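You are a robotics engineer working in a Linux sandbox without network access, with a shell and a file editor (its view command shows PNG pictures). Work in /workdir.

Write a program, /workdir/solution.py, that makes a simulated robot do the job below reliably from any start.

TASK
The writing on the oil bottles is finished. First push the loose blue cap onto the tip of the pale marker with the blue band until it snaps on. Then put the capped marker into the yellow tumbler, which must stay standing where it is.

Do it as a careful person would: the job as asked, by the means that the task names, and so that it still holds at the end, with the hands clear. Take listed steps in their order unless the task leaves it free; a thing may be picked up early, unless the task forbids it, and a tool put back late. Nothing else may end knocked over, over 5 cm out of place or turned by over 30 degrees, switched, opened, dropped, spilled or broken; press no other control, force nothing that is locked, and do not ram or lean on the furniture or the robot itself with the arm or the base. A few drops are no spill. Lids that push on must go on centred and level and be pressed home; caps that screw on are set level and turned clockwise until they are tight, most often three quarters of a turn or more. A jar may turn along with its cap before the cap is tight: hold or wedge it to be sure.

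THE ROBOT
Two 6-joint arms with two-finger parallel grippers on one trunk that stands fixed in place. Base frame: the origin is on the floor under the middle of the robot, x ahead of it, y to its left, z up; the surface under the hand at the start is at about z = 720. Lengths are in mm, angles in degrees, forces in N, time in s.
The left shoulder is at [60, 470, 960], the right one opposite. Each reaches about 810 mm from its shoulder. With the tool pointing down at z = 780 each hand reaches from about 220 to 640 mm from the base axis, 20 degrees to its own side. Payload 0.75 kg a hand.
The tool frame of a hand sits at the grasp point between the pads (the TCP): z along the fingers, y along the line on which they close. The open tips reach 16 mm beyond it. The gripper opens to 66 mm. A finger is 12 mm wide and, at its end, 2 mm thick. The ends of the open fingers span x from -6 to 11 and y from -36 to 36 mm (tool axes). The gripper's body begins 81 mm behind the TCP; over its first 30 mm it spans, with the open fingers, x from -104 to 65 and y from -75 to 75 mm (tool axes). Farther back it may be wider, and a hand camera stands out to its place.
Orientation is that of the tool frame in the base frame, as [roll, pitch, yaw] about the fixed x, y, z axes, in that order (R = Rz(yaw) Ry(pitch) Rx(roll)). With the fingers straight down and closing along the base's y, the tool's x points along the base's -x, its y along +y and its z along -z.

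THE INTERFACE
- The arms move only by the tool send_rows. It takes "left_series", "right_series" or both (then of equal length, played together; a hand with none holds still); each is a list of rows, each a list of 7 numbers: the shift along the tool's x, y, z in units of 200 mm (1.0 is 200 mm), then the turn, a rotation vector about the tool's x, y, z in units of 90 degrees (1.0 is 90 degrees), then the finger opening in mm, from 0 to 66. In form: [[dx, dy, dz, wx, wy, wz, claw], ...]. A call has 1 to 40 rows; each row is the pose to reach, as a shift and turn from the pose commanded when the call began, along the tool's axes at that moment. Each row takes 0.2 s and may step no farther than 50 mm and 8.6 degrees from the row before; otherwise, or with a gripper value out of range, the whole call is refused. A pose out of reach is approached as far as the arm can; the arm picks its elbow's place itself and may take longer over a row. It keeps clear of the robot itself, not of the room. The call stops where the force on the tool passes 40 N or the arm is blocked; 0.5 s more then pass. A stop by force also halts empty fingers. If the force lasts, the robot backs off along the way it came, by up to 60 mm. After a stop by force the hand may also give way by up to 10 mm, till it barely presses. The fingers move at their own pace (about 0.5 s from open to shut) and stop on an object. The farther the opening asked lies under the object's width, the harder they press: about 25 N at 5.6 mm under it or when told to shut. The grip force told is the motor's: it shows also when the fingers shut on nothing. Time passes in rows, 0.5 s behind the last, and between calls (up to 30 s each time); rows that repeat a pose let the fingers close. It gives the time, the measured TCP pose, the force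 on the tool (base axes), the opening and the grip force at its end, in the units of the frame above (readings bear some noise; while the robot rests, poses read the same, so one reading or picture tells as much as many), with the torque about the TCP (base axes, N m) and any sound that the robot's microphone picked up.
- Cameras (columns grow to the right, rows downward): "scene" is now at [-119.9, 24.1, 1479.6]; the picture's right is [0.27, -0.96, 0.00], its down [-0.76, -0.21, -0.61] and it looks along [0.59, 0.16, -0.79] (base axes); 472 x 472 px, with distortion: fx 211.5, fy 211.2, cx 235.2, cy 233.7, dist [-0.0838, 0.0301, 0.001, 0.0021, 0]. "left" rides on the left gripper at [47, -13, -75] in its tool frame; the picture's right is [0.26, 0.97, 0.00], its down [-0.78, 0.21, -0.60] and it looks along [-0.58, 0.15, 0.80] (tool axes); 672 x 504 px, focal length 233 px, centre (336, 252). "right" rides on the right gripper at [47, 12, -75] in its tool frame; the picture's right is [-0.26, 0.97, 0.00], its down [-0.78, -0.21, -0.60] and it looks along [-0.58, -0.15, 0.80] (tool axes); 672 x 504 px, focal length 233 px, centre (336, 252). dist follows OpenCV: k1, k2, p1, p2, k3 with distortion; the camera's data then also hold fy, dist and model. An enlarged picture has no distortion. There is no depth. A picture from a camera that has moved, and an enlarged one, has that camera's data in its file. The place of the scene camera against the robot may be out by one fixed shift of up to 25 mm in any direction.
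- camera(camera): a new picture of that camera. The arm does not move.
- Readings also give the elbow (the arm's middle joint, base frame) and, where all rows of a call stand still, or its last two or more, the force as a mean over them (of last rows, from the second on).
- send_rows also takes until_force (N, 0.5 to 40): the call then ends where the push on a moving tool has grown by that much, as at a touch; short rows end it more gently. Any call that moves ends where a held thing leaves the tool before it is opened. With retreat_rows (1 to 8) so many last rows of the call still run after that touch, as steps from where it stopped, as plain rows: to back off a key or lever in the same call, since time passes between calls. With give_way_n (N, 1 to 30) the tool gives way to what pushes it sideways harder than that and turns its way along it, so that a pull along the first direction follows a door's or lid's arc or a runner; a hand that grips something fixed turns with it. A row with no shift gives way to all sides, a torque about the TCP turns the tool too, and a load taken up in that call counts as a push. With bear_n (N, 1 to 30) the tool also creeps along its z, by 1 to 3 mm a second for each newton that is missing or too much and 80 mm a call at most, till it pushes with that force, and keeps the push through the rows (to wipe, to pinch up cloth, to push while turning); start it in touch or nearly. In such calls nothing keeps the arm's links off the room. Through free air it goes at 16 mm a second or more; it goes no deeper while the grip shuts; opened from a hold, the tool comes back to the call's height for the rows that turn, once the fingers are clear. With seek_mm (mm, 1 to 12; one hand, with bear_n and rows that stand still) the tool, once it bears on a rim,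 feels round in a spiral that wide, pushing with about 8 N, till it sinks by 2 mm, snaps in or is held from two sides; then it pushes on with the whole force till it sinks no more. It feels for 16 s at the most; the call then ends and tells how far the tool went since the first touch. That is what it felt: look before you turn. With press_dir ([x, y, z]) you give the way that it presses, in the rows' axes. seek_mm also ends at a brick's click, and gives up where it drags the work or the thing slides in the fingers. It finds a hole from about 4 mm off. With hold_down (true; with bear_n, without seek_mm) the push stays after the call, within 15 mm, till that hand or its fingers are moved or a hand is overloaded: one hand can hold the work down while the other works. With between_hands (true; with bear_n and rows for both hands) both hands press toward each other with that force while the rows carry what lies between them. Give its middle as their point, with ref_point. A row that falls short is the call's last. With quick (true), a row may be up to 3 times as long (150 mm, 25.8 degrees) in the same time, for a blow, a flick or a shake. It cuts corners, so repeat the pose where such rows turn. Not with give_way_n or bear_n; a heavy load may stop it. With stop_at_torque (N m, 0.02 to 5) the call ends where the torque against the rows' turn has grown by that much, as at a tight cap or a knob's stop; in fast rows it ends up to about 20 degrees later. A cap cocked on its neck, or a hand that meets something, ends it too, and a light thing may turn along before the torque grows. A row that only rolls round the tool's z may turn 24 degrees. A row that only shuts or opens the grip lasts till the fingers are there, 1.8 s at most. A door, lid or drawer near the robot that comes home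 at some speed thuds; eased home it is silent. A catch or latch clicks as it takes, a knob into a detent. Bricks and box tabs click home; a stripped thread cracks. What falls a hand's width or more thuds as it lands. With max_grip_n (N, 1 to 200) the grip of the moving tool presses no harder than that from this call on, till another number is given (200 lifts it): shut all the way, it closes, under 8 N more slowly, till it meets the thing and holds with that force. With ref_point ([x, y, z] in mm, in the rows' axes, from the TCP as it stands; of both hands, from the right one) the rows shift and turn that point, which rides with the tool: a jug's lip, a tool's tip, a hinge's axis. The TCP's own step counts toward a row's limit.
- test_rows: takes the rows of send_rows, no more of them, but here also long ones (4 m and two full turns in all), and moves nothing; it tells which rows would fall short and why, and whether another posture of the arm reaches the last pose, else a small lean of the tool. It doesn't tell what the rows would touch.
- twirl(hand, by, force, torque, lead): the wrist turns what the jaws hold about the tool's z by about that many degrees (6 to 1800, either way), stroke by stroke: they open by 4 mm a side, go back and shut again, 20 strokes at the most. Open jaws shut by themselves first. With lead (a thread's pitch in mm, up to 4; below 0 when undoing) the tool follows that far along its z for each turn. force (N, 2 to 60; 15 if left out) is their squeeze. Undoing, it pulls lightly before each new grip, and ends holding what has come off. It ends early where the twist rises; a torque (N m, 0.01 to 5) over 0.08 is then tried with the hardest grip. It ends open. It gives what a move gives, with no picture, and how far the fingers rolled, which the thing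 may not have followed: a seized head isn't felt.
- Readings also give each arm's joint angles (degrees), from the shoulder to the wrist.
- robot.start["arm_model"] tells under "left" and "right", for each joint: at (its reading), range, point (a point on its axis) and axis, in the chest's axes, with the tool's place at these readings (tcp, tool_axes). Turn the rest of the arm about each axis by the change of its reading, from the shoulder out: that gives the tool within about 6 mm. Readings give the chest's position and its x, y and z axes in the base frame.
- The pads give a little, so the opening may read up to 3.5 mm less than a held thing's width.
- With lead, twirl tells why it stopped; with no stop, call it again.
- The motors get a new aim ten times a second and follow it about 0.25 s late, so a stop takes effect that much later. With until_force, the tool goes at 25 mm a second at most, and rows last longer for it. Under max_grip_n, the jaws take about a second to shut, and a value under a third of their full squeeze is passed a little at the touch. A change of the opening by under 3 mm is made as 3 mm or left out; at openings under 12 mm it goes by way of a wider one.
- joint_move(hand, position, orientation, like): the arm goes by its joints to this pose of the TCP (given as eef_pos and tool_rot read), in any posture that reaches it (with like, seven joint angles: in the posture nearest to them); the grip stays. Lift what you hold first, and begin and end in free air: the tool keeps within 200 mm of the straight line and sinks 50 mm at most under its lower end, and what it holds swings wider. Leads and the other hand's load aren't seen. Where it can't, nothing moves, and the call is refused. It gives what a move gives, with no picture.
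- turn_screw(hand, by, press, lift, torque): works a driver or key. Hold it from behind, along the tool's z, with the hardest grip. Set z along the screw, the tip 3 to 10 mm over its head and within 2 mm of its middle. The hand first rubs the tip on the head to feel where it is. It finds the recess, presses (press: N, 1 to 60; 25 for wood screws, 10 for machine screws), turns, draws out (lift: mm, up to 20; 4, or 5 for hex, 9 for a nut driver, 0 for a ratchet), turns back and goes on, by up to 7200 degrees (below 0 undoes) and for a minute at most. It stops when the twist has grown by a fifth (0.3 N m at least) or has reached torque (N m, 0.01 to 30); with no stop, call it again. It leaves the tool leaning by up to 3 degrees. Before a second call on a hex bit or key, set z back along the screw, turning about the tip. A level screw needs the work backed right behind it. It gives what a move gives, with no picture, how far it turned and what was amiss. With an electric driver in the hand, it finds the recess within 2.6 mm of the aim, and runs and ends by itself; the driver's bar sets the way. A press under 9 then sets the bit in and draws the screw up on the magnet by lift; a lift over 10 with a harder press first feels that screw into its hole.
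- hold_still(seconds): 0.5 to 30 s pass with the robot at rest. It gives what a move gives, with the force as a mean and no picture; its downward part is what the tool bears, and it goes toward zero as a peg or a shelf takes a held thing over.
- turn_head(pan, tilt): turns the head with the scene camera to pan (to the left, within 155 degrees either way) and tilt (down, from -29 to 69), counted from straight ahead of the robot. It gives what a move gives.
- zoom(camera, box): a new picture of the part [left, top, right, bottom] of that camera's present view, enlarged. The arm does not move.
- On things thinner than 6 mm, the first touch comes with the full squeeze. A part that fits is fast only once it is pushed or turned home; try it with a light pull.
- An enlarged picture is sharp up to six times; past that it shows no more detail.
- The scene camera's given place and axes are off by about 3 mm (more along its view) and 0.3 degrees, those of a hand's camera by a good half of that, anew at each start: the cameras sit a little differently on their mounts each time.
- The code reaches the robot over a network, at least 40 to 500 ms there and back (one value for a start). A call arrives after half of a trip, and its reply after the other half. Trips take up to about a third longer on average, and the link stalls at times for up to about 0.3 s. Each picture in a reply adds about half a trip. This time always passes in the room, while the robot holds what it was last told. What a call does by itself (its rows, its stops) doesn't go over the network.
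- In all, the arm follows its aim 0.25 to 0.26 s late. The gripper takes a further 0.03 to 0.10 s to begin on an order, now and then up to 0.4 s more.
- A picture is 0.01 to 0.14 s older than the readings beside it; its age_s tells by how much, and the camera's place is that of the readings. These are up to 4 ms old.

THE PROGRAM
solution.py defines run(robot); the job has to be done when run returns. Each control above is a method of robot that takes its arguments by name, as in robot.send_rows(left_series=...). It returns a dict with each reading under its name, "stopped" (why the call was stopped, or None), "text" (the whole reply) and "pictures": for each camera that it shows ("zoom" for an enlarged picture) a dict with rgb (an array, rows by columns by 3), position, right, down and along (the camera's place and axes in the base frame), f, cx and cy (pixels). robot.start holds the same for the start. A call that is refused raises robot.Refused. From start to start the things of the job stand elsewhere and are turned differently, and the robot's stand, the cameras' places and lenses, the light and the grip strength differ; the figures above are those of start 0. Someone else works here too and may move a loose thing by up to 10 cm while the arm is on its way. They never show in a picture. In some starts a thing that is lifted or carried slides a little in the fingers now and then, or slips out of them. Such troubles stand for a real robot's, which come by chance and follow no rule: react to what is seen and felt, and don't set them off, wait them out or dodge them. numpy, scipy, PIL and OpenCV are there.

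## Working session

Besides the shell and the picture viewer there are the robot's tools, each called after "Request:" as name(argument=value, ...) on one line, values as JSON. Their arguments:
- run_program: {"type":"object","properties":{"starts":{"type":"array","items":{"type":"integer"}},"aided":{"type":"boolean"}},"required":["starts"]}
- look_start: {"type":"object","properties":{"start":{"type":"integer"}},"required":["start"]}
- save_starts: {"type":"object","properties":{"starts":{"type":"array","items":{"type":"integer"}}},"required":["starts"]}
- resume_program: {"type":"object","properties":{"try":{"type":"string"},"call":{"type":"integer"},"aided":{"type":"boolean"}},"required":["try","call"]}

Start 0 reads:
clock: 0.0
left_eef_pos: [362.0, 209.7, 1047.7]
left_tool_rot: [179.6, -0.5, 179.9]
left_force: [0.2, -0.2, 0.6]
left_ft_torque: [0.03, -0.03, -0.06]
left_gripper_width: 65.9
left_gripper_force: 0.0
left_joint angles: [40.8, 8.1, 0.0, 82.1, 0.0, 90.5, 40.7]
left_elbow: [137.1, 403.9, 1249.1]
right_eef_pos: [285.9, -48.8, 1046.2]
right_tool_rot: [-179.3, -0.3, -180.0]
right_force: [0.1, 0.6, 0.0]
right_ft_torque: [-0.06, 0.02, 0.0]
right_gripper_width: 65.9
right_gripper_force: 0.0
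right_joint angles: [61.8, 25.6, 0.0, 56.4, 0.0, 98.7, 61.8]
right_elbow: [147.0, -308.1, 1205.1]
chest position: [0.1, 0.1, 960.0]
chest axes: [[1.0, 0.0, 0.0], [0.0, 1.0, 0.0], [0.0, 0.0, 1.0]]
head pan, tilt: [15.5, 52.1]
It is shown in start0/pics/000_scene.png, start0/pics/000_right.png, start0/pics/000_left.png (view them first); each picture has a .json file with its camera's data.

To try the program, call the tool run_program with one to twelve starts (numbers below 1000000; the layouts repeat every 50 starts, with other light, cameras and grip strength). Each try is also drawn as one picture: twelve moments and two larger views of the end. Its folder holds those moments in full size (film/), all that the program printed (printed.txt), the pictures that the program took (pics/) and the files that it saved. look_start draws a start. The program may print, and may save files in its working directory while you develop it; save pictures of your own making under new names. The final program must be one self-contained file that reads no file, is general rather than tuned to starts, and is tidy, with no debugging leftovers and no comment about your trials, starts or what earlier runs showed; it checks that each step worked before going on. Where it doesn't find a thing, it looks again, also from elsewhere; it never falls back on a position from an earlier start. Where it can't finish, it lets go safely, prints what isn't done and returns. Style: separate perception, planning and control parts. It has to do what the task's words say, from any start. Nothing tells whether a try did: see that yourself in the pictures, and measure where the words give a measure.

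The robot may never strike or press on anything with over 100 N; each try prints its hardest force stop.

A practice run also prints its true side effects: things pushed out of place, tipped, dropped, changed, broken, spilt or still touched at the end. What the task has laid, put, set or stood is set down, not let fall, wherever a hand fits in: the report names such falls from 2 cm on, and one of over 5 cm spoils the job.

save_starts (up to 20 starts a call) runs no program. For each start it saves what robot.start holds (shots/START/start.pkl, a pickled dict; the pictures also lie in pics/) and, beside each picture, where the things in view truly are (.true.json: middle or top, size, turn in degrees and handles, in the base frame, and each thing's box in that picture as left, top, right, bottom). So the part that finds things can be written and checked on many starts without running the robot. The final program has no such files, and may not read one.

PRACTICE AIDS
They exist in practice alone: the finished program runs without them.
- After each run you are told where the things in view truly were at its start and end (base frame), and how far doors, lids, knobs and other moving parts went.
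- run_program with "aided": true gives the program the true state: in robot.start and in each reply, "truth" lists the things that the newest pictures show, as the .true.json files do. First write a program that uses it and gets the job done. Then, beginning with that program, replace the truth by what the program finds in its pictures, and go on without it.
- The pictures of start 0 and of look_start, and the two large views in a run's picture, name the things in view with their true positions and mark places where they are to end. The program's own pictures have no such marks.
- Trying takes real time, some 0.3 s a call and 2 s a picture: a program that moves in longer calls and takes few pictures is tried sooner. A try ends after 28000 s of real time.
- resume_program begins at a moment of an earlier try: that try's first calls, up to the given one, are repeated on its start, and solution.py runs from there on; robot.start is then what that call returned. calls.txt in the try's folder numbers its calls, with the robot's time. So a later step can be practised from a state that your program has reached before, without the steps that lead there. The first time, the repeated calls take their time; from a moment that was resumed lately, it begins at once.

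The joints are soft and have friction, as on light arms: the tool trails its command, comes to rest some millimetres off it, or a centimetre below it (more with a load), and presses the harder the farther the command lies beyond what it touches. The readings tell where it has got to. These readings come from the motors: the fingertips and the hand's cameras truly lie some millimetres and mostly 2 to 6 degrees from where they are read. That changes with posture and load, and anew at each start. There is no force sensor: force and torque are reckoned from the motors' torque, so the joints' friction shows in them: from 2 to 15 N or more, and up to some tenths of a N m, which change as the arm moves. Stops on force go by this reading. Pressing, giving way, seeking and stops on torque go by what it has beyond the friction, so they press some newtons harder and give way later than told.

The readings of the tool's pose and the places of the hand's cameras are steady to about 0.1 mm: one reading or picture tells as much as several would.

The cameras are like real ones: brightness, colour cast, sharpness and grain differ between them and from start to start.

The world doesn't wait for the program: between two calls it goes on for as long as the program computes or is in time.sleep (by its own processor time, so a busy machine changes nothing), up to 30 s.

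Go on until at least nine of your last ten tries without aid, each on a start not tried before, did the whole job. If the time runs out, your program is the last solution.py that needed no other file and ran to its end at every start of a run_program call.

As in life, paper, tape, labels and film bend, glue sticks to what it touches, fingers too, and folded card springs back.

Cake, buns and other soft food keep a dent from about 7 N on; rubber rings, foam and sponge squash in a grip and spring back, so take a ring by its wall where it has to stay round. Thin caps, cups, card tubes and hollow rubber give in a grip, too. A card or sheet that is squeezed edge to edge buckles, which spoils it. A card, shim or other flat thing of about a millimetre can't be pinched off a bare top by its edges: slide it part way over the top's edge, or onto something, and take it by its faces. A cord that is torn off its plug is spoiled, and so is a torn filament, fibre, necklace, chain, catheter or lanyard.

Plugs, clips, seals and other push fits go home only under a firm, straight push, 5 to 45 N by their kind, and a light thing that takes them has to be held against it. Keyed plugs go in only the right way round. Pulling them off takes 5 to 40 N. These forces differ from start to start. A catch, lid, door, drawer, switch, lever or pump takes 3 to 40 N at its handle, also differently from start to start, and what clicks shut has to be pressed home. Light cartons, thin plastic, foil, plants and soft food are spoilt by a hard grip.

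```bash
cd /workdir; ls -laR . | head -50; cat start0/pics/*.json; python3 -V; nproc; free -g
```

```text
.:
total 16
drwxr-xr-x  4 agent agent 4096 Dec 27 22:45 .
drwxr-xr-x 22 root  root  4096 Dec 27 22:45 ..
drwxr-xr-x  2 agent agent 4096 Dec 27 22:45 pics
drwxr-xr-x  3 agent agent 4096 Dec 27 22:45 start0

./pics:
total 8
drwxr-xr-x 2 agent agent 4096 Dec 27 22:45 .
drwxr-xr-x 4 agent agent 4096 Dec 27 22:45 ..

./start0:
total 12
drwxr-xr-x 3 agent agent 4096 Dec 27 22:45 .
drwxr-xr-x 4 agent agent 4096 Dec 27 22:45 ..
drwxr-xr-x 2 agent agent 4096 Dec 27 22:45 pics

./start0/pics:
total 1164
drwxr-xr-x 2 agent agent   4096 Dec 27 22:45 .
drwxr-xr-x 3 agent agent   4096 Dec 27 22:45 ..
-rw-r--r-- 1 agent agent    193 Jan  1  1970 000_left.json
-rw-r--r-- 1 agent agent 394312 Jan  1  1970 000_left.png
-rw-r--r-- 1 agent agent    198 Jan  1  1970 000_right.json
-rw-r--r-- 1 agent agent 459221 Jan  1  1970 000_right.png
-rw-r--r-- 1 agent agent    273 Jan  1  1970 000_scene.json
-rw-r--r-- 1 agent agent 310163 Jan  1  1970 000_scene.png
{"position": [315.1, 198.2, 1123.6], "right": [-0.2546, 0.967, 0.0087], "down": [0.7811, 0.2004, 0.5914], "along": [0.57, 0.1573, -0.8064], "f": 232.6, "cx": 336.0, "cy": 252.0, "age_s": 0.106}{"position": [238.8, -36.0, 1120.5], "right": [0.2561, 0.9666, -0.0138], "down": [0.7789, -0.1979, 0.5951], "along": [0.5725, -0.1632, -0.8036], "f": 232.6, "cx": 336.0, "cy": 252.0, "age_s": 0.117}{"position": [-119.9, 24.1, 1479.6], "right": [0.2666, -0.9638, 0.0], "down": [-0.7609, -0.2104, -0.6139], "along": [0.5917, 0.1636, -0.7894], "f": 211.5, "cx": 235.2, "cy": 233.7, "fy": 211.2, "dist": [-0.0838, 0.0301, 0.001, 0.0021, 0], "model": "radial", "age_s": 0.095}Python 3.13.15
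2
               total        used        free      shared  buff/cache   available
Mem:               3           0           3           0           0           3
Swap:              0           0           0
```

View /workdir/start0/pics/000_scene.png

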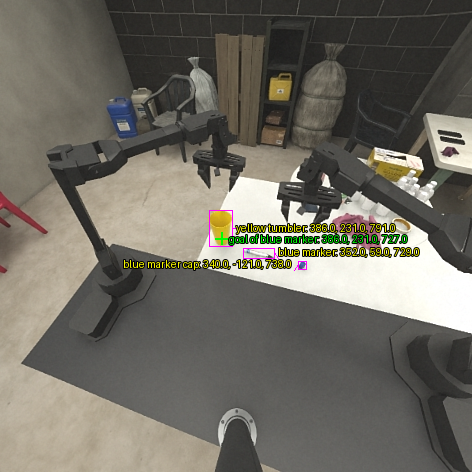

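View /workdir/start0/pics/000_right.png

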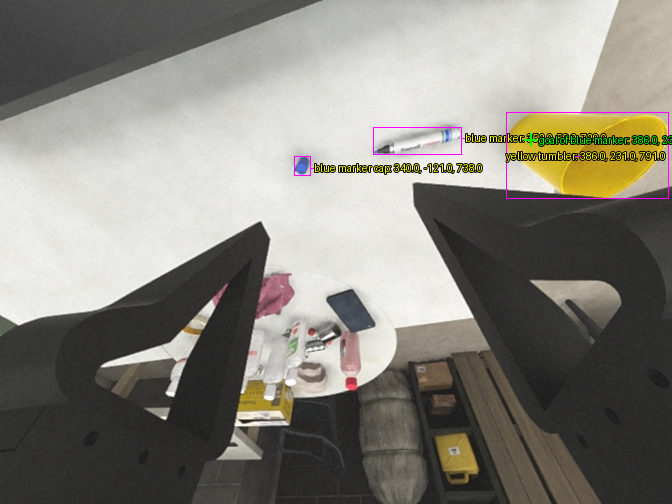

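View /workdir/start0/pics/000_left.png

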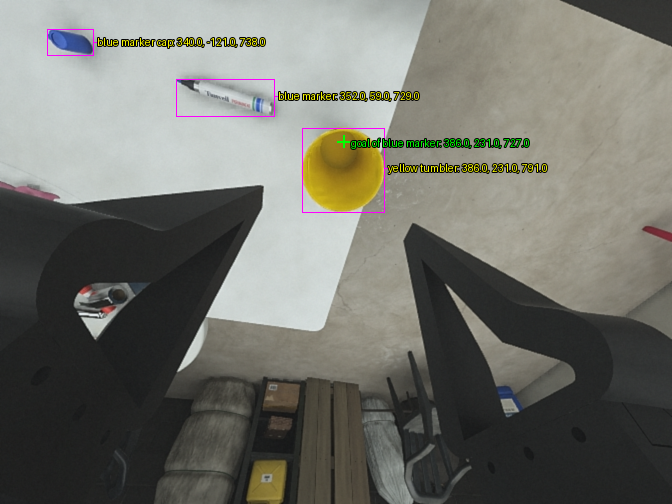

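Request:
save_starts(starts=[0,1,2,3,4,5,6,7,8,9,10,11,12,13,14,15,16,17,18,19])

```text
shots/0: start.pkl, pics/000_scene.true.json, pics/000_right.true.json, pics/000_left.true.json
shots/1: start.pkl, pics/000_scene.true.json, pics/000_right.true.json, pics/000_left.true.json
shots/2: start.pkl, pics/000_scene.true.json, pics/000_right.true.json, pics/000_left.true.json
shots/3: start.pkl, pics/000_scene.true.json, pics/000_right.true.json, pics/000_left.true.json
shots/4: start.pkl, pics/000_scene.true.json, pics/000_right.true.json, pics/000_left.true.json
shots/5: start.pkl, pics/000_scene.true.json, pics/000_right.true.json, pics/000_left.true.json
shots/6: start.pkl, pics/000_scene.true.json, pics/000_right.true.json, pics/000_left.true.json
shots/7: start.pkl, pics/000_scene.true.json, pics/000_right.true.json, pics/000_left.true.json
shots/8: start.pkl, pics/000_scene.true.json, pics/000_right.true.json, pics/000_left.true.json
shots/9: start.pkl, pics/000_scene.true.json, pics/000_right.true.json, pics/000_left.true.json
shots/10: start.pkl, pics/000_scene.true.json, pics/000_right.true.json, pics/000_left.true.json
shots/11: start.pkl, pics/000_scene.true.json, pics/000_right.true.json, pics/000_left.true.json
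shots/12: start.pkl, pics/000_scene.true.json, pics/000_right.true.json, pics/000_left.true.json
shots/13: start.pkl, pics/000_scene.true.json, pics/000_right.true.json, pics/000_left.true.json
shots/14: start.pkl, pics/000_scene.true.json, pics/000_right.true.json, pics/000_left.true.json
shots/15: start.pkl, pics/000_scene.true.json, pics/000_right.true.json, pics/000_left.true.json
shots/16: start.pkl, pics/000_scene.true.json, pics/000_right.true.json, pics/000_left.true.json
shots/17: start.pkl, pics/000_scene.true.json, pics/000_right.true.json, pics/000_left.true.json
shots/18: start.pkl, pics/000_scene.true.json, pics/000_right.true.json, pics/000_left.true.json
shots/19: start.pkl, pics/000_scene.true.json, pics/000_right.true.json, pics/000_left.true.json
```

Request:
look_start(start=1)

```text
clock: 0.0
left_eef_pos: [295.6, 194.9, 1122.1]
left_tool_rot: [179.7, -0.4, 180.0]
left_force: [-0.2, -0.2, 0.9]
left_ft_torque: [0.01, 0.03, 0.02]
left_gripper_width: 66.0
left_gripper_force: 0.0
left_joint angles: [49.4, 2.2, 0.0, 75.4, 0.1, 102.9, 49.3]
left_elbow: [106.0, 415.9, 1258.1]
right_eef_pos: [281.8, -68.1, 1046.4]
right_tool_rot: [-179.3, -0.4, -180.0]
right_force: [-0.9, 0.0, 1.0]
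right_ft_torque: [0.04, 0.0, -0.04]
right_gripper_width: 66.0
right_gripper_force: 0.1
right_joint angles: [61.1, 21.0, 0.0, 63.8, 0.0, 96.1, 61.0]
right_elbow: [139.0, -327.0, 1219.0]
chest position: [0.1, -0.1, 959.9]
chest axes: [[1.0, 0.0, 0.0], [0.0, 1.0, 0.0], [0.0, 0.0, 1.0]]
head pan, tilt: [17.4, 47.1]
pictures: runs/002_start1/pics/000_scene.png, runs/002_start1/pics/000_right.png, runs/002_start1/pics/000_left.png
```

```bash
cd /workdir; ls shots/0 shots/0/pics; cat shots/0/pics/000_scene.true.json; echo; python3 -c "
import pickle
d=pickle.load(open('shots/0/start.pkl','rb'))
for k,v in d.items():
    if k=='pictures':
        for c,p in v.items(): print(c,{a:(b if a!='rgb' else b.shape) for a,b in p.items()})
    else: print(k,repr(v))
"
python3 - <<'E'
import json,glob
for s in range(20):
    seen={}
    for c in ['scene','left','right']:
        t=json.load(open(f'/workdir/shots/{s}/pics/000_{c}.true.json'))
        if s==0 and c=='scene': print(type(t))
        L=t if isinstance(t,list) else t.get('things',t)
        for o in L:
            seen.setdefault(o['name'],o)
    print(s)
    for n,o in seen.items(): print('   ',{k:v for k,v in o.items() if k!='box'})
E
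```

```text
shots/0:
pics
start.pkl

shots/0/pics:
000_left.json
000_left.png
000_left.true.json
000_right.json
000_right.png
000_right.true.json
000_scene.json
000_scene.png
000_scene.true.json
{"time_s": 0.0, "things": [{"name": "blue marker", "centre": [352.0, 59.0, 729.0], "size": [18.0, 18.0, 130.0], "yaw": -2.0, "tilt": 90, "foot_top_z": [717.0, 741.0], "box": [243, 248, 274, 258]}, {"name": "yellow tumbler", "centre": [386.0, 231.0, 791.0], "size": [92.0, 92.0, 141.0], "yaw": 48.0, "tilt": 0, "foot_top_z": [720.0, 861.0], "box": [209, 210, 232, 246]}, {"name": "blue marker cap", "centre": [340.0, -121.0, 738.0], "size": [22.0, 19.0, 36.0], "yaw": -90.0, "tilt": 0, "foot_top_z": [720.0, 756.0], "box": [298, 261, 306, 269]}]}
stopped None
text 'clock: 0.0\nleft_eef_pos: [362.0, 209.7, 1047.7]\nleft_tool_rot: [179.6, -0.5, 179.9]\nleft_force: [0.2, -0.2, 0.6]\nleft_ft_torque: [0.03, -0.03, -0.06]\nleft_gripper_width: 65.9\nleft_gripper_force: 0.0\nleft_joint angles: [40.8, 8.1, 0.0, 82.1, 0.0, 90.5, 40.7]\nleft_elbow: [137.1, 403.9, 1249.1]\nright_eef_pos: [285.9, -48.8, 1046.2]\nright_tool_rot: [-179.3, -0.3, -180.0]\nright_force: [0.1, 0.6, 0.0]\nright_ft_torque: [-0.06, 0.02, 0.0]\nright_gripper_width: 65.9\nright_gripper_force: 0.0\nright_joint angles: [61.8, 25.6, 0.0, 56.4, 0.0, 98.7, 61.8]\nright_elbow: [147.0, -308.1, 1205.1]\nchest position: [0.1, 0.1, 960.0]\nchest axes: [[1.0, 0.0, 0.0], [0.0, 1.0, 0.0], [0.0, 0.0, 1.0]]\nhead pan, tilt: [15.5, 52.1]'
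clock 0.0
left_eef_pos [362.0, 209.7, 1047.7]
left_tool_rot [179.6, -0.5, 179.9]
left_force [0.2, -0.2, 0.6]
left_ft_torque [0.03, -0.03, -0.06]
left_gripper_width 65.9
left_gripper_force 0.0
left_joint angles [40.8, 8.1, 0.0, 82.1, 0.0, 90.5, 40.7]
left_elbow [137.1, 403.9, 1249.1]
right_eef_pos [285.9, -48.8, 1046.2]
right_tool_rot [-179.3, -0.3, -180.0]
right_force [0.1, 0.6, 0.0]
right_ft_torque [-0.06, 0.02, 0.0]
right_gripper_width 65.9
right_gripper_force 0.0
right_joint angles [61.8, 25.6, 0.0, 56.4, 0.0, 98.7, 61.8]
right_elbow [147.0, -308.1, 1205.1]
chest position [0.1, 0.1, 960.0]
chest axes [[1.0, 0.0, 0.0], [0.0, 1.0, 0.0], [0.0, 0.0, 1.0]]
head pan, tilt [15.5, 52.1]
scene {'position': array([-119.9,   24.1, 1479.6]), 'right': array([ 0.2666, -0.9638,  0.    ]), 'down': array([-0.7609, -0.2104, -0.6139]), 'along': array([ 0.5917,  0.1636, -0.7894]), 'f': 211.5, 'cx': 235.2, 'cy': 233.7, 'fy': 211.2, 'dist': array([-0.0838,  0.0301,  0.001 ,  0.0021,  0.    ]), 'model': 'radial', 'age_s': 0.095, 'rgb': (472, 472, 3)}
right {'position': array([ 238.8,  -36. , 1120.5]), 'right': array([ 0.2561,  0.9666, -0.0138]), 'down': array([ 0.7789, -0.1979,  0.5951]), 'along': array([ 0.5725, -0.1632, -0.8036]), 'f': 232.6, 'cx': 336.0, 'cy': 252.0, 'age_s': 0.117, 'rgb': (504, 672, 3)}
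left {'position': array([ 315.1,  198.2, 1123.6]), 'right': array([-0.2546,  0.967 ,  0.0087]), 'down': array([0.7811, 0.2004, 0.5914]), 'along': array([ 0.57  ,  0.1573, -0.8064]), 'f': 232.6, 'cx': 336.0, 'cy': 252.0, 'age_s': 0.106, 'rgb': (504, 672, 3)}
arm_model {'left': {'at': [40.76, 8.06, 0.01, 82.13, 0.01, 90.5, 40.65], 'range': [[-175.0, 175.0], [-104.0, 70.0], [0.0, 0.0], [2.0, 178.0], [-175.0, 175.0], [-105.0, 126.0], [-175.0, 175.0]], 'point': [[60.0, 470.0, -48.0], [60.0, 470.0, 0.0], [60.0, 470.0, 0.0], [136.5, 404.0, 288.7], [288.0, 273.4, 288.0], [363.8, 208.2, 287.7], [362.8, 209.0, 182.9]], 'axis': [[0.0, 0.0, -1.0], [0.6529, 0.7574, 0.0], [0.0, 0.0, 0.0], [0.6529, 0.7574, 0.0], [-0.7574, 0.6529, 0.0034], [0.6529, 0.7574, -0.0001], [0.0093, -0.0079, 0.9999]], 'slides': [False, False, False, False, False, False, False], 'tcp': [362.0, 209.7, 87.9], 'tool_axes': [[-1.0, 0.0011, 0.0085], [0.0012, 1.0, 0.0078], [-0.0085, 0.0079, -0.9999]]}, 'right': {'at': [61.82, 25.65, 0.0, 56.43, -0.02, 98.68, 61.78], 'range': [[-175.0, 175.0], [-104.0, 70.0], [0.0, 0.0], [2.0, 178.0], [-175.0, 175.0], [-105.0, 126.0], [-175.0, 175.0]], 'point': [[60.0, -470.0, -48.1], [60.0, -470.0, 0.0], [60.0, -470.0, 0.0], [146.7, -308.2, 244.7], [240.2, -133.6, 272.2], [287.0, -46.3, 286.0], [286.3, -47.5, 181.3]], 'axis': [[0.0, 0.0, 1.0], [-0.8815, 0.4722, 0.0], [0.0, 0.0, 0.0], [-0.8815, 0.4722, 0.0], [0.4677, 0.8731, 0.1378], [-0.8815, 0.4722, -0.0004], [-0.0059, -0.0119, -0.9999]], 'slides': [False, False, False, False, False, False, False], 'tcp': [285.8, -48.6, 86.3], 'tool_axes': [[-1.0, 0.0001, 0.0052], [0.0, 0.9999, -0.0119], [-0.0052, -0.0119, -0.9999]]}}
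<class 'dict'>
0
    {'name': 'blue marker', 'centre': [352.0, 59.0, 729.0], 'size': [18.0, 18.0, 130.0], 'yaw': -2.0, 'tilt': 90, 'foot_top_z': [717.0, 741.0]}
    {'name': 'yellow tumbler', 'centre': [386.0, 231.0, 791.0], 'size': [92.0, 92.0, 141.0], 'yaw': 48.0, 'tilt': 0, 'foot_top_z': [720.0, 861.0]}
    {'name': 'blue marker cap', 'centre': [340.0, -121.0, 738.0], 'size': [22.0, 19.0, 36.0], 'yaw': -90.0, 'tilt': 0, 'foot_top_z': [720.0, 756.0]}
1
    {'name': 'blue marker', 'centre': [402.0, 109.0, 729.0], 'size': [18.0, 18.0, 130.0], 'yaw': -2.0, 'tilt': 90, 'foot_top_z': [717.0, 741.0]}
    {'name': 'yellow tumbler', 'centre': [451.0, 284.0, 791.0], 'size': [92.0, 92.0, 141.0], 'yaw': 156.0, 'tilt': 0, 'foot_top_z': [720.0, 861.0]}
    {'name': 'blue marker cap', 'centre': [390.0, -71.0, 738.0], 'size': [22.0, 19.0, 36.0], 'yaw': -90.0, 'tilt': 0, 'foot_top_z': [720.0, 756.0]}
2
    {'name': 'blue marker', 'centre': [352.0, 109.0, 729.0], 'size': [18.0, 18.0, 130.0], 'yaw': -2.0, 'tilt': 90, 'foot_top_z': [717.0, 741.0]}
    {'name': 'yellow tumbler', 'centre': [322.0, 296.0, 791.0], 'size': [92.0, 92.0, 141.0], 'yaw': 117.0, 'tilt': 0, 'foot_top_z': [720.0, 861.0]}
    {'name': 'blue marker cap', 'centre': [340.0, -71.0, 738.0], 'size': [22.0, 19.0, 36.0], 'yaw': -90.0, 'tilt': 0, 'foot_top_z': [720.0, 756.0]}
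3
    {'name': 'blue marker', 'centre': [352.0, 109.0, 729.0], 'size': [18.0, 18.0, 130.0], 'yaw': -2.0, 'tilt': 90, 'foot_top_z': [717.0, 741.0]}
    {'name': 'yellow tumbler', 'centre': [362.0, 287.0, 791.0], 'size': [92.0, 92.0, 141.0], 'yaw': 1.0, 'tilt': 0, 'foot_top_z': [720.0, 861.0]}
    {'name': 'blue marker cap', 'centre': [340.0, -71.0, 738.0], 'size': [22.0, 19.0, 36.0], 'yaw': -90.0, 'tilt': 0, 'foot_top_z': [720.0, 756.0]}
4
    {'name': 'blue marker', 'centre': [402.0, 59.0, 729.0], 'size': [18.0, 18.0, 130.0], 'yaw': -2.0, 'tilt': 90, 'foot_top_z': [717.0, 741.0]}
    {'name': 'yellow tumbler', 'centre': [519.0, 144.0, 791.0], 'size': [92.0, 92.0, 141.0], 'yaw': -156.0, 'tilt': 0, 'foot_top_z': [720.0, 861.0]}
    {'name': 'blue marker cap', 'centre': [390.0, -121.0, 738.0], 'size': [22.0, 19.0, 36.0], 'yaw': -90.0, 'tilt': 0, 'foot_top_z': [720.0, 756.0]}
5
    {'name': 'blue marker', 'centre': [352.0, 59.0, 729.0], 'size': [18.0, 18.0, 130.0], 'yaw': -2.0, 'tilt': 90, 'foot_top_z': [717.0, 741.0]}
    {'name': 'yellow tumbler', 'centre': [389.0, 240.0, 791.0], 'size': [92.0, 92.0, 141.0], 'yaw': 121.0, 'tilt': 0, 'foot_top_z': [720.0, 861.0]}
    {'name': 'blue marker cap', 'centre': [340.0, -121.0, 738.0], 'size': [22.0, 19.0, 36.0], 'yaw': -90.0, 'tilt': 0, 'foot_top_z': [720.0, 756.0]}
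6
    {'name': 'blue marker', 'centre': [402.0, 59.0, 729.0], 'size': [18.0, 18.0, 130.0], 'yaw': -2.0, 'tilt': 90, 'foot_top_z': [717.0, 741.0]}
    {'name': 'yellow tumbler', 'centre': [499.0, 30.0, 791.0], 'size': [92.0, 92.0, 141.0], 'yaw': -19.0, 'tilt': 0, 'foot_top_z': [720.0, 861.0]}
    {'name': 'blue marker cap', 'centre': [390.0, -121.0, 738.0], 'size': [22.0, 19.0, 36.0], 'yaw': -90.0, 'tilt': 0, 'foot_top_z': [720.0, 756.0]}
7
    {'name': 'blue marker', 'centre': [402.0, 59.0, 729.0], 'size': [18.0, 18.0, 130.0], 'yaw': -2.0, 'tilt': 90, 'foot_top_z': [717.0, 741.0]}
    {'name': 'yellow tumbler', 'centre': [458.0, 191.0, 791.0], 'size': [92.0, 92.0, 141.0], 'yaw': 92.0, 'tilt': 0, 'foot_top_z': [720.0, 861.0]}
    {'name': 'blue marker cap', 'centre': [390.0, -121.0, 738.0], 'size': [22.0, 19.0, 36.0], 'yaw': -90.0, 'tilt': 0, 'foot_top_z': [720.0, 756.0]}
8
    {'name': 'blue marker', 'centre': [302.0, 109.0, 729.0], 'size': [18.0, 18.0, 130.0], 'yaw': -2.0, 'tilt': 90, 'foot_top_z': [717.0, 741.0]}
    {'name': 'yellow tumbler', 'centre': [389.0, 177.0, 791.0], 'size': [92.0, 92.0, 141.0], 'yaw': 28.0, 'tilt': 0, 'foot_top_z': [720.0, 861.0]}
    {'name': 'blue marker cap', 'centre': [290.0, -71.0, 738.0], 'size': [22.0, 19.0, 36.0], 'yaw': -90.0, 'tilt': 0, 'foot_top_z': [720.0, 756.0]}
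9
    {'name': 'blue marker', 'centre': [352.0, 59.0, 729.0], 'size': [18.0, 18.0, 130.0], 'yaw': -2.0, 'tilt': 90, 'foot_top_z': [717.0, 741.0]}
    {'name': 'yellow tumbler', 'centre': [286.0, 202.0, 791.0], 'size': [92.0, 92.0, 141.0], 'yaw': 69.0, 'tilt': 0, 'foot_top_z': [720.0, 861.0]}
    {'name': 'blue marker cap', 'centre': [340.0, -121.0, 738.0], 'size': [22.0, 19.0, 36.0], 'yaw': -90.0, 'tilt': 0, 'foot_top_z': [720.0, 756.0]}
10
    {'name': 'blue marker', 'centre': [402.0, 59.0, 729.0], 'size': [18.0, 18.0, 130.0], 'yaw': -2.0, 'tilt': 90, 'foot_top_z': [717.0, 741.0]}
    {'name': 'yellow tumbler', 'centre': [432.0, 225.0, 791.0], 'size': [92.0, 92.0, 141.0], 'yaw': -98.0, 'tilt': 0, 'foot_top_z': [720.0, 861.0]}
    {'name': 'blue marker cap', 'centre': [390.0, -121.0, 738.0], 'size': [22.0, 19.0, 36.0], 'yaw': -90.0, 'tilt': 0, 'foot_top_z': [720.0, 756.0]}
11
    {'name': 'blue marker', 'centre': [402.0, 59.0, 729.0], 'size': [18.0, 18.0, 130.0], 'yaw': -2.0, 'tilt': 90, 'foot_top_z': [717.0, 741.0]}
    {'name': 'yellow tumbler', 'centre': [487.0, 42.0, 791.0], 'size': [92.0, 92.0, 141.0], 'yaw': 69.0, 'tilt': 0, 'foot_top_z': [720.0, 861.0]}
    {'name': 'blue marker cap', 'centre': [390.0, -121.0, 738.0], 'size': [22.0, 19.0, 36.0], 'yaw': -90.0, 'tilt': 0, 'foot_top_z': [720.0, 756.0]}
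12
    {'name': 'blue marker', 'centre': [352.0, 59.0, 729.0], 'size': [18.0, 18.0, 130.0], 'yaw': -2.0, 'tilt': 90, 'foot_top_z': [717.0, 741.0]}
    {'name': 'yellow tumbler', 'centre': [366.0, 201.0, 791.0], 'size': [92.0, 92.0, 141.0], 'yaw': -65.0, 'tilt': 0, 'foot_top_z': [720.0, 861.0]}
    {'name': 'blue marker cap', 'centre': [340.0, -121.0, 738.0], 'size': [22.0, 19.0, 36.0], 'yaw': -90.0, 'tilt': 0, 'foot_top_z': [720.0, 756.0]}
13
    {'name': 'blue marker', 'centre': [352.0, 59.0, 729.0], 'size': [18.0, 18.0, 130.0], 'yaw': -2.0, 'tilt': 90, 'foot_top_z': [717.0, 741.0]}
    {'name': 'yellow tumbler', 'centre': [457.0, 116.0, 791.0], 'size': [92.0, 92.0, 141.0], 'yaw': 80.0, 'tilt': 0, 'foot_top_z': [720.0, 861.0]}
    {'name': 'blue marker cap', 'centre': [340.0, -121.0, 738.0], 'size': [22.0, 19.0, 36.0], 'yaw': -90.0, 'tilt': 0, 'foot_top_z': [720.0, 756.0]}
14
    {'name': 'blue marker', 'centre': [352.0, 59.0, 729.0], 'size': [18.0, 18.0, 130.0], 'yaw': -2.0, 'tilt': 90, 'foot_top_z': [717.0, 741.0]}
    {'name': 'yellow tumbler', 'centre': [473.0, 236.0, 791.0], 'size': [92.0, 92.0, 141.0], 'yaw': 69.0, 'tilt': 0, 'foot_top_z': [720.0, 861.0]}
    {'name': 'blue marker cap', 'centre': [340.0, -121.0, 738.0], 'size': [22.0, 19.0, 36.0], 'yaw': -90.0, 'tilt': 0, 'foot_top_z': [720.0, 756.0]}
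15
    {'name': 'blue marker', 'centre': [352.0, 59.0, 729.0], 'size': [18.0, 18.0, 130.0], 'yaw': -2.0, 'tilt': 90, 'foot_top_z': [717.0, 741.0]}
    {'name': 'yellow tumbler', 'centre': [365.0, 243.0, 791.0], 'size': [92.0, 92.0, 141.0], 'yaw': -152.0, 'tilt': 0, 'foot_top_z': [720.0, 861.0]}
    {'name': 'blue marker cap', 'centre': [340.0, -121.0, 738.0], 'size': [22.0, 19.0, 36.0], 'yaw': -90.0, 'tilt': 0, 'foot_top_z': [720.0, 756.0]}
16
    {'name': 'blue marker', 'centre': [402.0, 59.0, 729.0], 'size': [18.0, 18.0, 130.0], 'yaw': -2.0, 'tilt': 90, 'foot_top_z': [717.0, 741.0]}
    {'name': 'yellow tumbler', 'centre': [489.0, 99.0, 791.0], 'size': [92.0, 92.0, 141.0], 'yaw': 23.0, 'tilt': 0, 'foot_top_z': [720.0, 861.0]}
    {'name': 'blue marker cap', 'centre': [390.0, -121.0, 738.0], 'size': [22.0, 19.0, 36.0], 'yaw': -90.0, 'tilt': 0, 'foot_top_z': [720.0, 756.0]}
17
    {'name': 'blue marker', 'centre': [302.0, 109.0, 729.0], 'size': [18.0, 18.0, 130.0], 'yaw': -2.0, 'tilt': 90, 'foot_top_z': [717.0, 741.0]}
    {'name': 'yellow tumbler', 'centre': [306.0, 307.0, 791.0], 'size': [92.0, 92.0, 141.0], 'yaw': -72.0, 'tilt': 0, 'foot_top_z': [720.0, 861.0]}
    {'name': 'blue marker cap', 'centre': [290.0, -71.0, 738.0], 'size': [22.0, 19.0, 36.0], 'yaw': -90.0, 'tilt': 0, 'foot_top_z': [720.0, 756.0]}
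18
    {'name': 'blue marker', 'centre': [402.0, 109.0, 729.0], 'size': [18.0, 18.0, 130.0], 'yaw': -2.0, 'tilt': 90, 'foot_top_z': [717.0, 741.0]}
    {'name': 'yellow tumbler', 'centre': [502.0, 200.0, 791.0], 'size': [92.0, 92.0, 141.0], 'yaw': -41.0, 'tilt': 0, 'foot_top_z': [720.0, 861.0]}
    {'name': 'blue marker cap', 'centre': [390.0, -71.0, 738.0], 'size': [22.0, 19.0, 36.0], 'yaw': -90.0, 'tilt': 0, 'foot_top_z': [720.0, 756.0]}
19
    {'name': 'blue marker', 'centre': [402.0, 9.0, 729.0], 'size': [18.0, 18.0, 130.0], 'yaw': -2.0, 'tilt': 90, 'foot_top_z': [717.0, 741.0]}
    {'name': 'yellow tumbler', 'centre': [451.0, 202.0, 791.0], 'size': [92.0, 92.0, 141.0], 'yaw': 149.0, 'tilt': 0, 'foot_top_z': [720.0, 861.0]}
    {'name': 'blue marker cap', 'centre': [390.0, -171.0, 738.0], 'size': [22.0, 19.0, 36.0], 'yaw': -90.0, 'tilt': 0, 'foot_top_z': [720.0, 756.0]}
```

```bash
cd /workdir; mkdir -p tmp; python3 - <<'E'
import pickle,numpy as np,cv2
from PIL import Image
for c,sz in [('scene',(472,472)),('left',(448,336)),('right',(448,336))]:
    ims=[]
    for s in range(12):
        d=pickle.load(open(f'shots/{s}/start.pkl','rb'))
        ims.append(cv2.resize(d['pictures'][c]['rgb'],sz,interpolation=cv2.INTER_AREA))
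    Image.fromarray(np.vstack([np.hstack(ims[i:i+4]) for i in range(0,12,4)])).save(f'tmp/m_{c}.png')
E
```

```text
(no output)
```

View /workdir/tmp/m_scene.png

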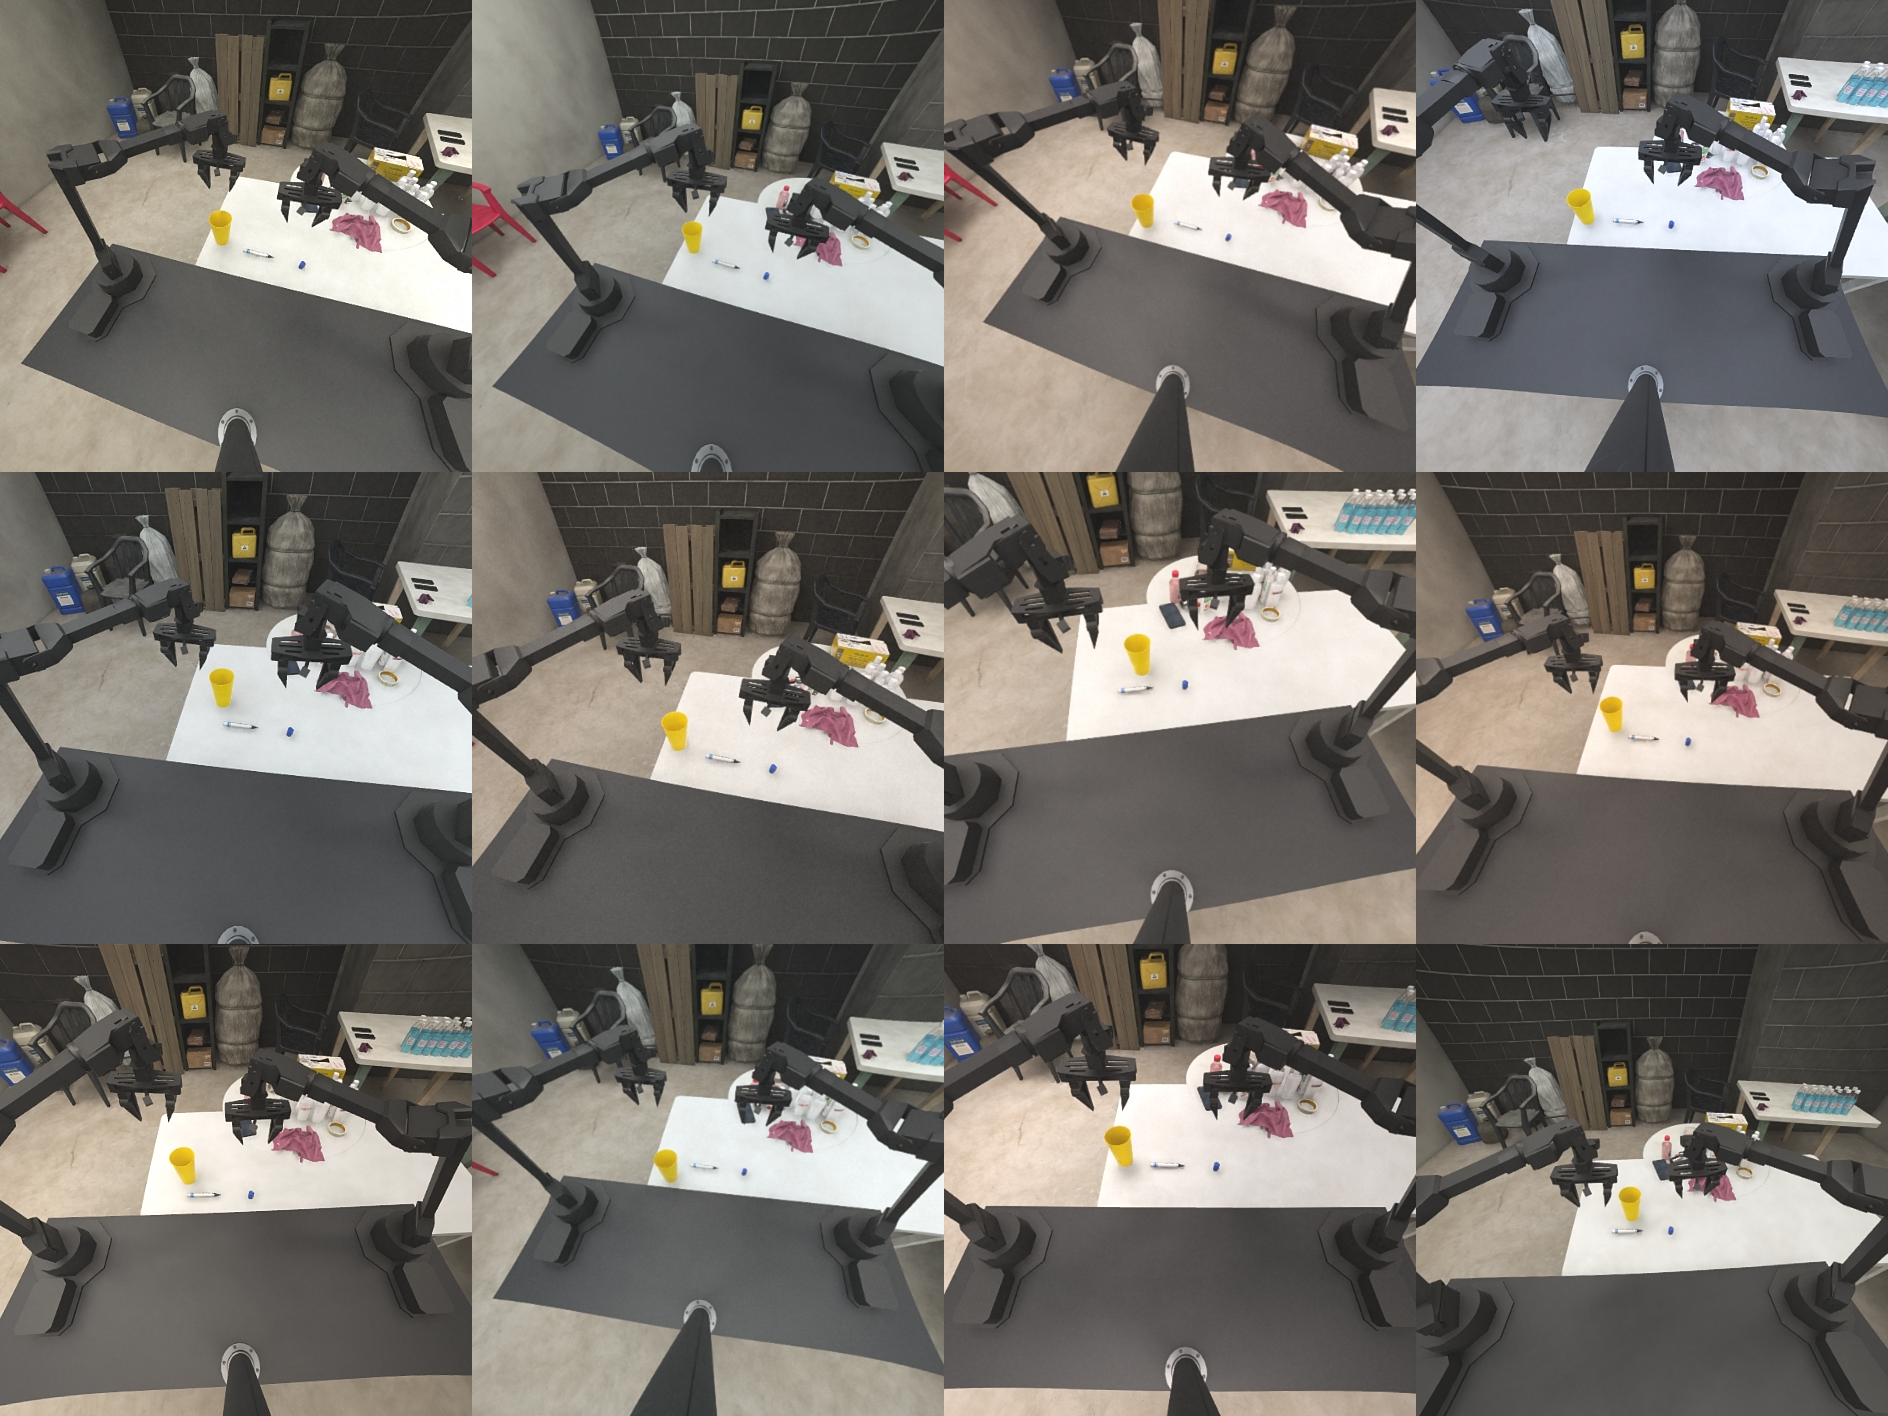

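View /workdir/tmp/m_right.png

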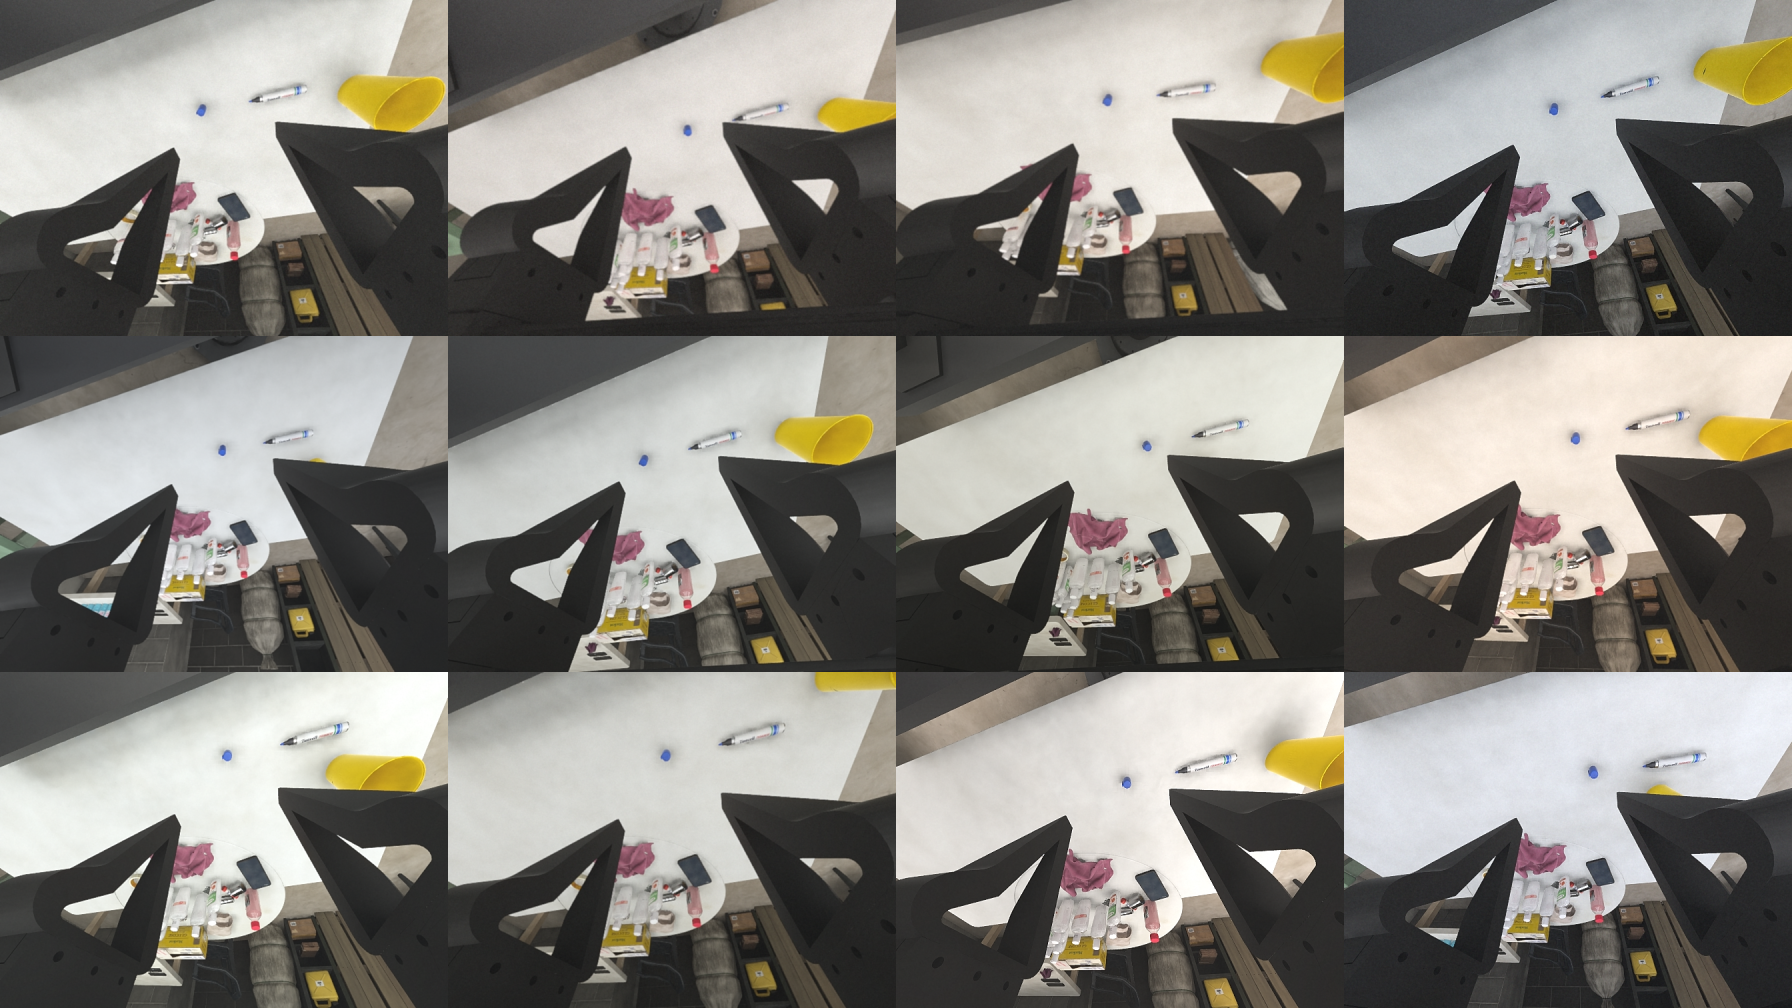

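```bash
cd /workdir; cat > lib0.py <<'E'
import numpy as np, cv2, pickle
from scipy.spatial.transform import Rotation as Rot
from PIL import Image
def R_of(rpy): return Rot.from_euler('xyz',rpy,degrees=True).as_matrix()
def proj(p,P):
    d=np.asarray(P,float)-p['position']
    x,y,z=d@p['right'],d@p['down'],d@p['along']
    return np.array([p['cx']+p['f']*x/z,p['cy']+p['f']*y/z])
DOWN=np.diag([-1.,1,-1])
class Arm:
    def __init__(s,robot,h):
        s.r=robot;s.h=h;s.last=robot.start
        s.p=np.array(robot.start[h+'_eef_pos'],float);s.R=R_of(robot.start[h+'_tool_rot']);s.g=66
    def rows(s,p,R,g=None,step=30,ang=6,hold=0):
        g=s.g if g is None else g
        d=s.R.T@(np.array(p,float)-s.p);w=Rot.from_matrix(s.R.T@R).as_rotvec(degrees=True)
        n=max(1,int(np.ceil(max(np.linalg.norm(d)/step,np.linalg.norm(w)/ang))))
        rows=[[*(d*k/n/200),*(w*k/n/90),g] for k in range(1,n+1)]
        return [[float(x) for x in r] for r in rows+[rows[-1]]*hold]
    def go(s,p,R=None,g=None,step=30,ang=6,hold=0,**kw):
        R=s.R if R is None else R
        r=s.r.send_rows(**{s.h+'_series':s.rows(p,R,g,step,ang,hold)},**kw)
        s.p=np.array(p,float);s.R=R;s.g=s.g if g is None else g;s.last=r
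        return r
E
cat lib0.py > solution.py; cat >> solution.py <<'E'
def zoom_at(robot,cam,pic,P,half,name):
    u=proj(pic,P)
    z=robot.zoom(camera=cam,box=[int(u[0]-half),int(u[1]-half*.75),int(u[0]+half),int(u[1]+half*.75)])
    print(z['text']); print({k:v for k,v in z['pictures']['zoom'].items() if k!='rgb'},z['pictures']['zoom']['rgb'].shape)
    Image.fromarray(z['pictures']['zoom']['rgb']).save(name+'.png')
def run(robot):
    T={t['name']:t for t in robot.start['truth']} if isinstance(robot.start['truth'],list) else None
    print(robot.start['truth'])
    cap=np.array(T['blue marker cap']['centre']);mk=np.array(T['blue marker']['centre'])
    zoom_at(robot,'scene',robot.start['pictures']['scene'],(cap+mk)/2,45,'z_scene')
    R=Arm(robot,'right')
    r=R.go(cap+[-20,0,90],DOWN)
    print(r['text'],r.keys(),r['pictures'].keys())
    r=robot.camera(camera='right');print(r['text'],r.keys())
    zoom_at(robot,'right',r['pictures']['right'],cap,60,'z_cap')
    r=R.go(cap+[40,0,60],DOWN);print(r['text'])
    r=robot.camera(camera='right')
    zoom_at(robot,'right',r['pictures']['right'],cap,60,'z_cap2')
    r=R.go(mk+[0,-30,90],DOWN);print(r['text'])
    r=robot.camera(camera='right')
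    zoom_at(robot,'right',r['pictures']['right'],mk,150,'z_mk')
    zoom_at(robot,'right',r['pictures']['right'],mk+[0,-45,0],60,'z_mk2')
E
```

```text
(no output)
```

Request:
run_program(starts=[0], aided=true)

```text
start 0: the program ran to its end; ended at 12 s after 11 calls; force stops 0; side effects: none; picture: runs/003_start0/film.png
truly, at the start (base frame, mm): blue marker middle [352.0, 59.0, 729.0], turned -2.0 degrees; yellow tumbler middle [386.0, 231.0, 791.0], turned 48.0 degrees; blue marker cap middle [340.0, -121.0, 738.0], turned -90.0 degrees
truly, at the end (base frame, mm): blue marker middle [352.0, 59.0, 729.0], turned -2.0 degrees; yellow tumbler middle [386.0, 231.0, 791.0], turned 48.0 degrees; blue marker cap middle [340.0, -121.0, 738.0], turned -90.0 degrees; black phone middle [747.0, -123.0, 725.0], turned -78.0 degrees
005]), 'f': 1302.7, 'cx': 347.2, 'cy': 604.8, 'age_s': 0.117} (504, 672, 3)
clock: 6.0
left_eef_pos: [361.9, 209.7, 1047.6]
left_tool_rot: [179.6, -0.5, 180.0]
left_force: [-0.1, -0.5, 0.0]
left_ft_torque: [0.06, -0.04, 0.01]
left_gripper_width: 65.9
left_gripper_force: 0.1
left_joint angles: [40.7, 8.1, 0.0, 82.2, 0.1, 90.5, 40.6]
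left_elbow: [137.1, 403.9, 1249.1]
right_eef_pos: [376.4, -118.8, 803.7]
right_tool_rot: [179.5, 0.0, 179.9]
right_force: [-11.3, -12.2, 2.3]
right_ft_torque: [-0.04, -0.1, 0.01]
right_gripper_width: 65.9
right_gripper_force: 0.1
right_joint angles: [47.8, 35.3, 0.0, 88.5, 0.5, 55.8, 47.6]
right_elbow: [209.1, -305.0, 1169.9]
right joints allow a turn about the tool's z of: [120.0, -220.0]
chest position: [0.1, 0.1, 960.0]
chest axes: [[1.0, 0.0, 0.0], [0.0, 1.0, 0.0], [0.0, 0.0, 1.0]]
head pan, tilt: [15.5, 52.1]
5.60 times; it has an f, cx and cy of its own
{'position': array([ 329.8, -107.4,  877.4]), 'right': array([0.258 , 0.9661, 0.0085]), 'down': array([ 0.7753, -0.2123,  0.5947]), 'along': array([ 0.5764, -0.147 , -0.8039]), 'f': 1302.7, 'cx': 464.8, 'cy': 1036.0, 'age_s': 0.097} (504, 672, 3)
clock: 9.6
left_eef_pos: [361.9, 209.8, 1047.5]
left_tool_rot: [179.6, -0.6, 180.0]
left_force: [0.2, -0.6, 0.1]
left_ft_torque: [0.07, -0.05, 0.04]
left_gripper_width: 65.9
left_gripper_force: 0.0
left_joint angles: [40.7, 8.1, 0.0, 82.2, 0.1, 90.5, 40.6]
left_elbow: [137.1, 403.9, 1249.1]
right_eef_pos: [351.2, 27.4, 824.0]
right_tool_rot: [179.5, 0.0, 179.9]
right_force: [-13.7, -24.4, -0.2]
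right_ft_torque: [0.34, -0.08, 0.06]
right_gripper_width: 65.9
right_gripper_force: 0.1
right_joint angles: [59.6, 55.3, 0.0, 45.8, 0.3, 78.4, 59.5]
right_elbow: [202.2, -227.9, 1082.2]
right joints allow a turn about the tool's z of: [110.0, -230.0]
chest position: [0.1, 0.1, 960.0]
chest axes: [[1.0, 0.0, 0.0], [0.0, 1.0, 0.0], [0.0, 0.0, 1.0]]
head pan, tilt: [15.5, 52.1]
2.24 times; it has an f, cx and cy of its own
{'position': array([304. ,  39.5, 898.1]), 'right': array([0.2581, 0.9661, 0.0079]), 'down': array([ 0.7753, -0.212 ,  0.5951]), 'along': array([ 0.5765, -0.1474, -0.8036]), 'f': 521.1, 'cx': 239.7, 'cy': 472.6, 'age_s': 0.106} (504, 672, 3)
5.60 times; it has an f, cx and cy of its own
{'position': array([304. ,  39.6, 898.2]), 'right': array([0.258 , 0.9661, 0.0081]), 'down': array([ 0.7752, -0.2121,  0.5951]), 'along': array([ 0.5767, -0.1472, -0.8036]), 'f': 1302.7, 'cx': 442.4, 'cy': 705.6, 'age_s': 0.093} (504, 672, 3)
```

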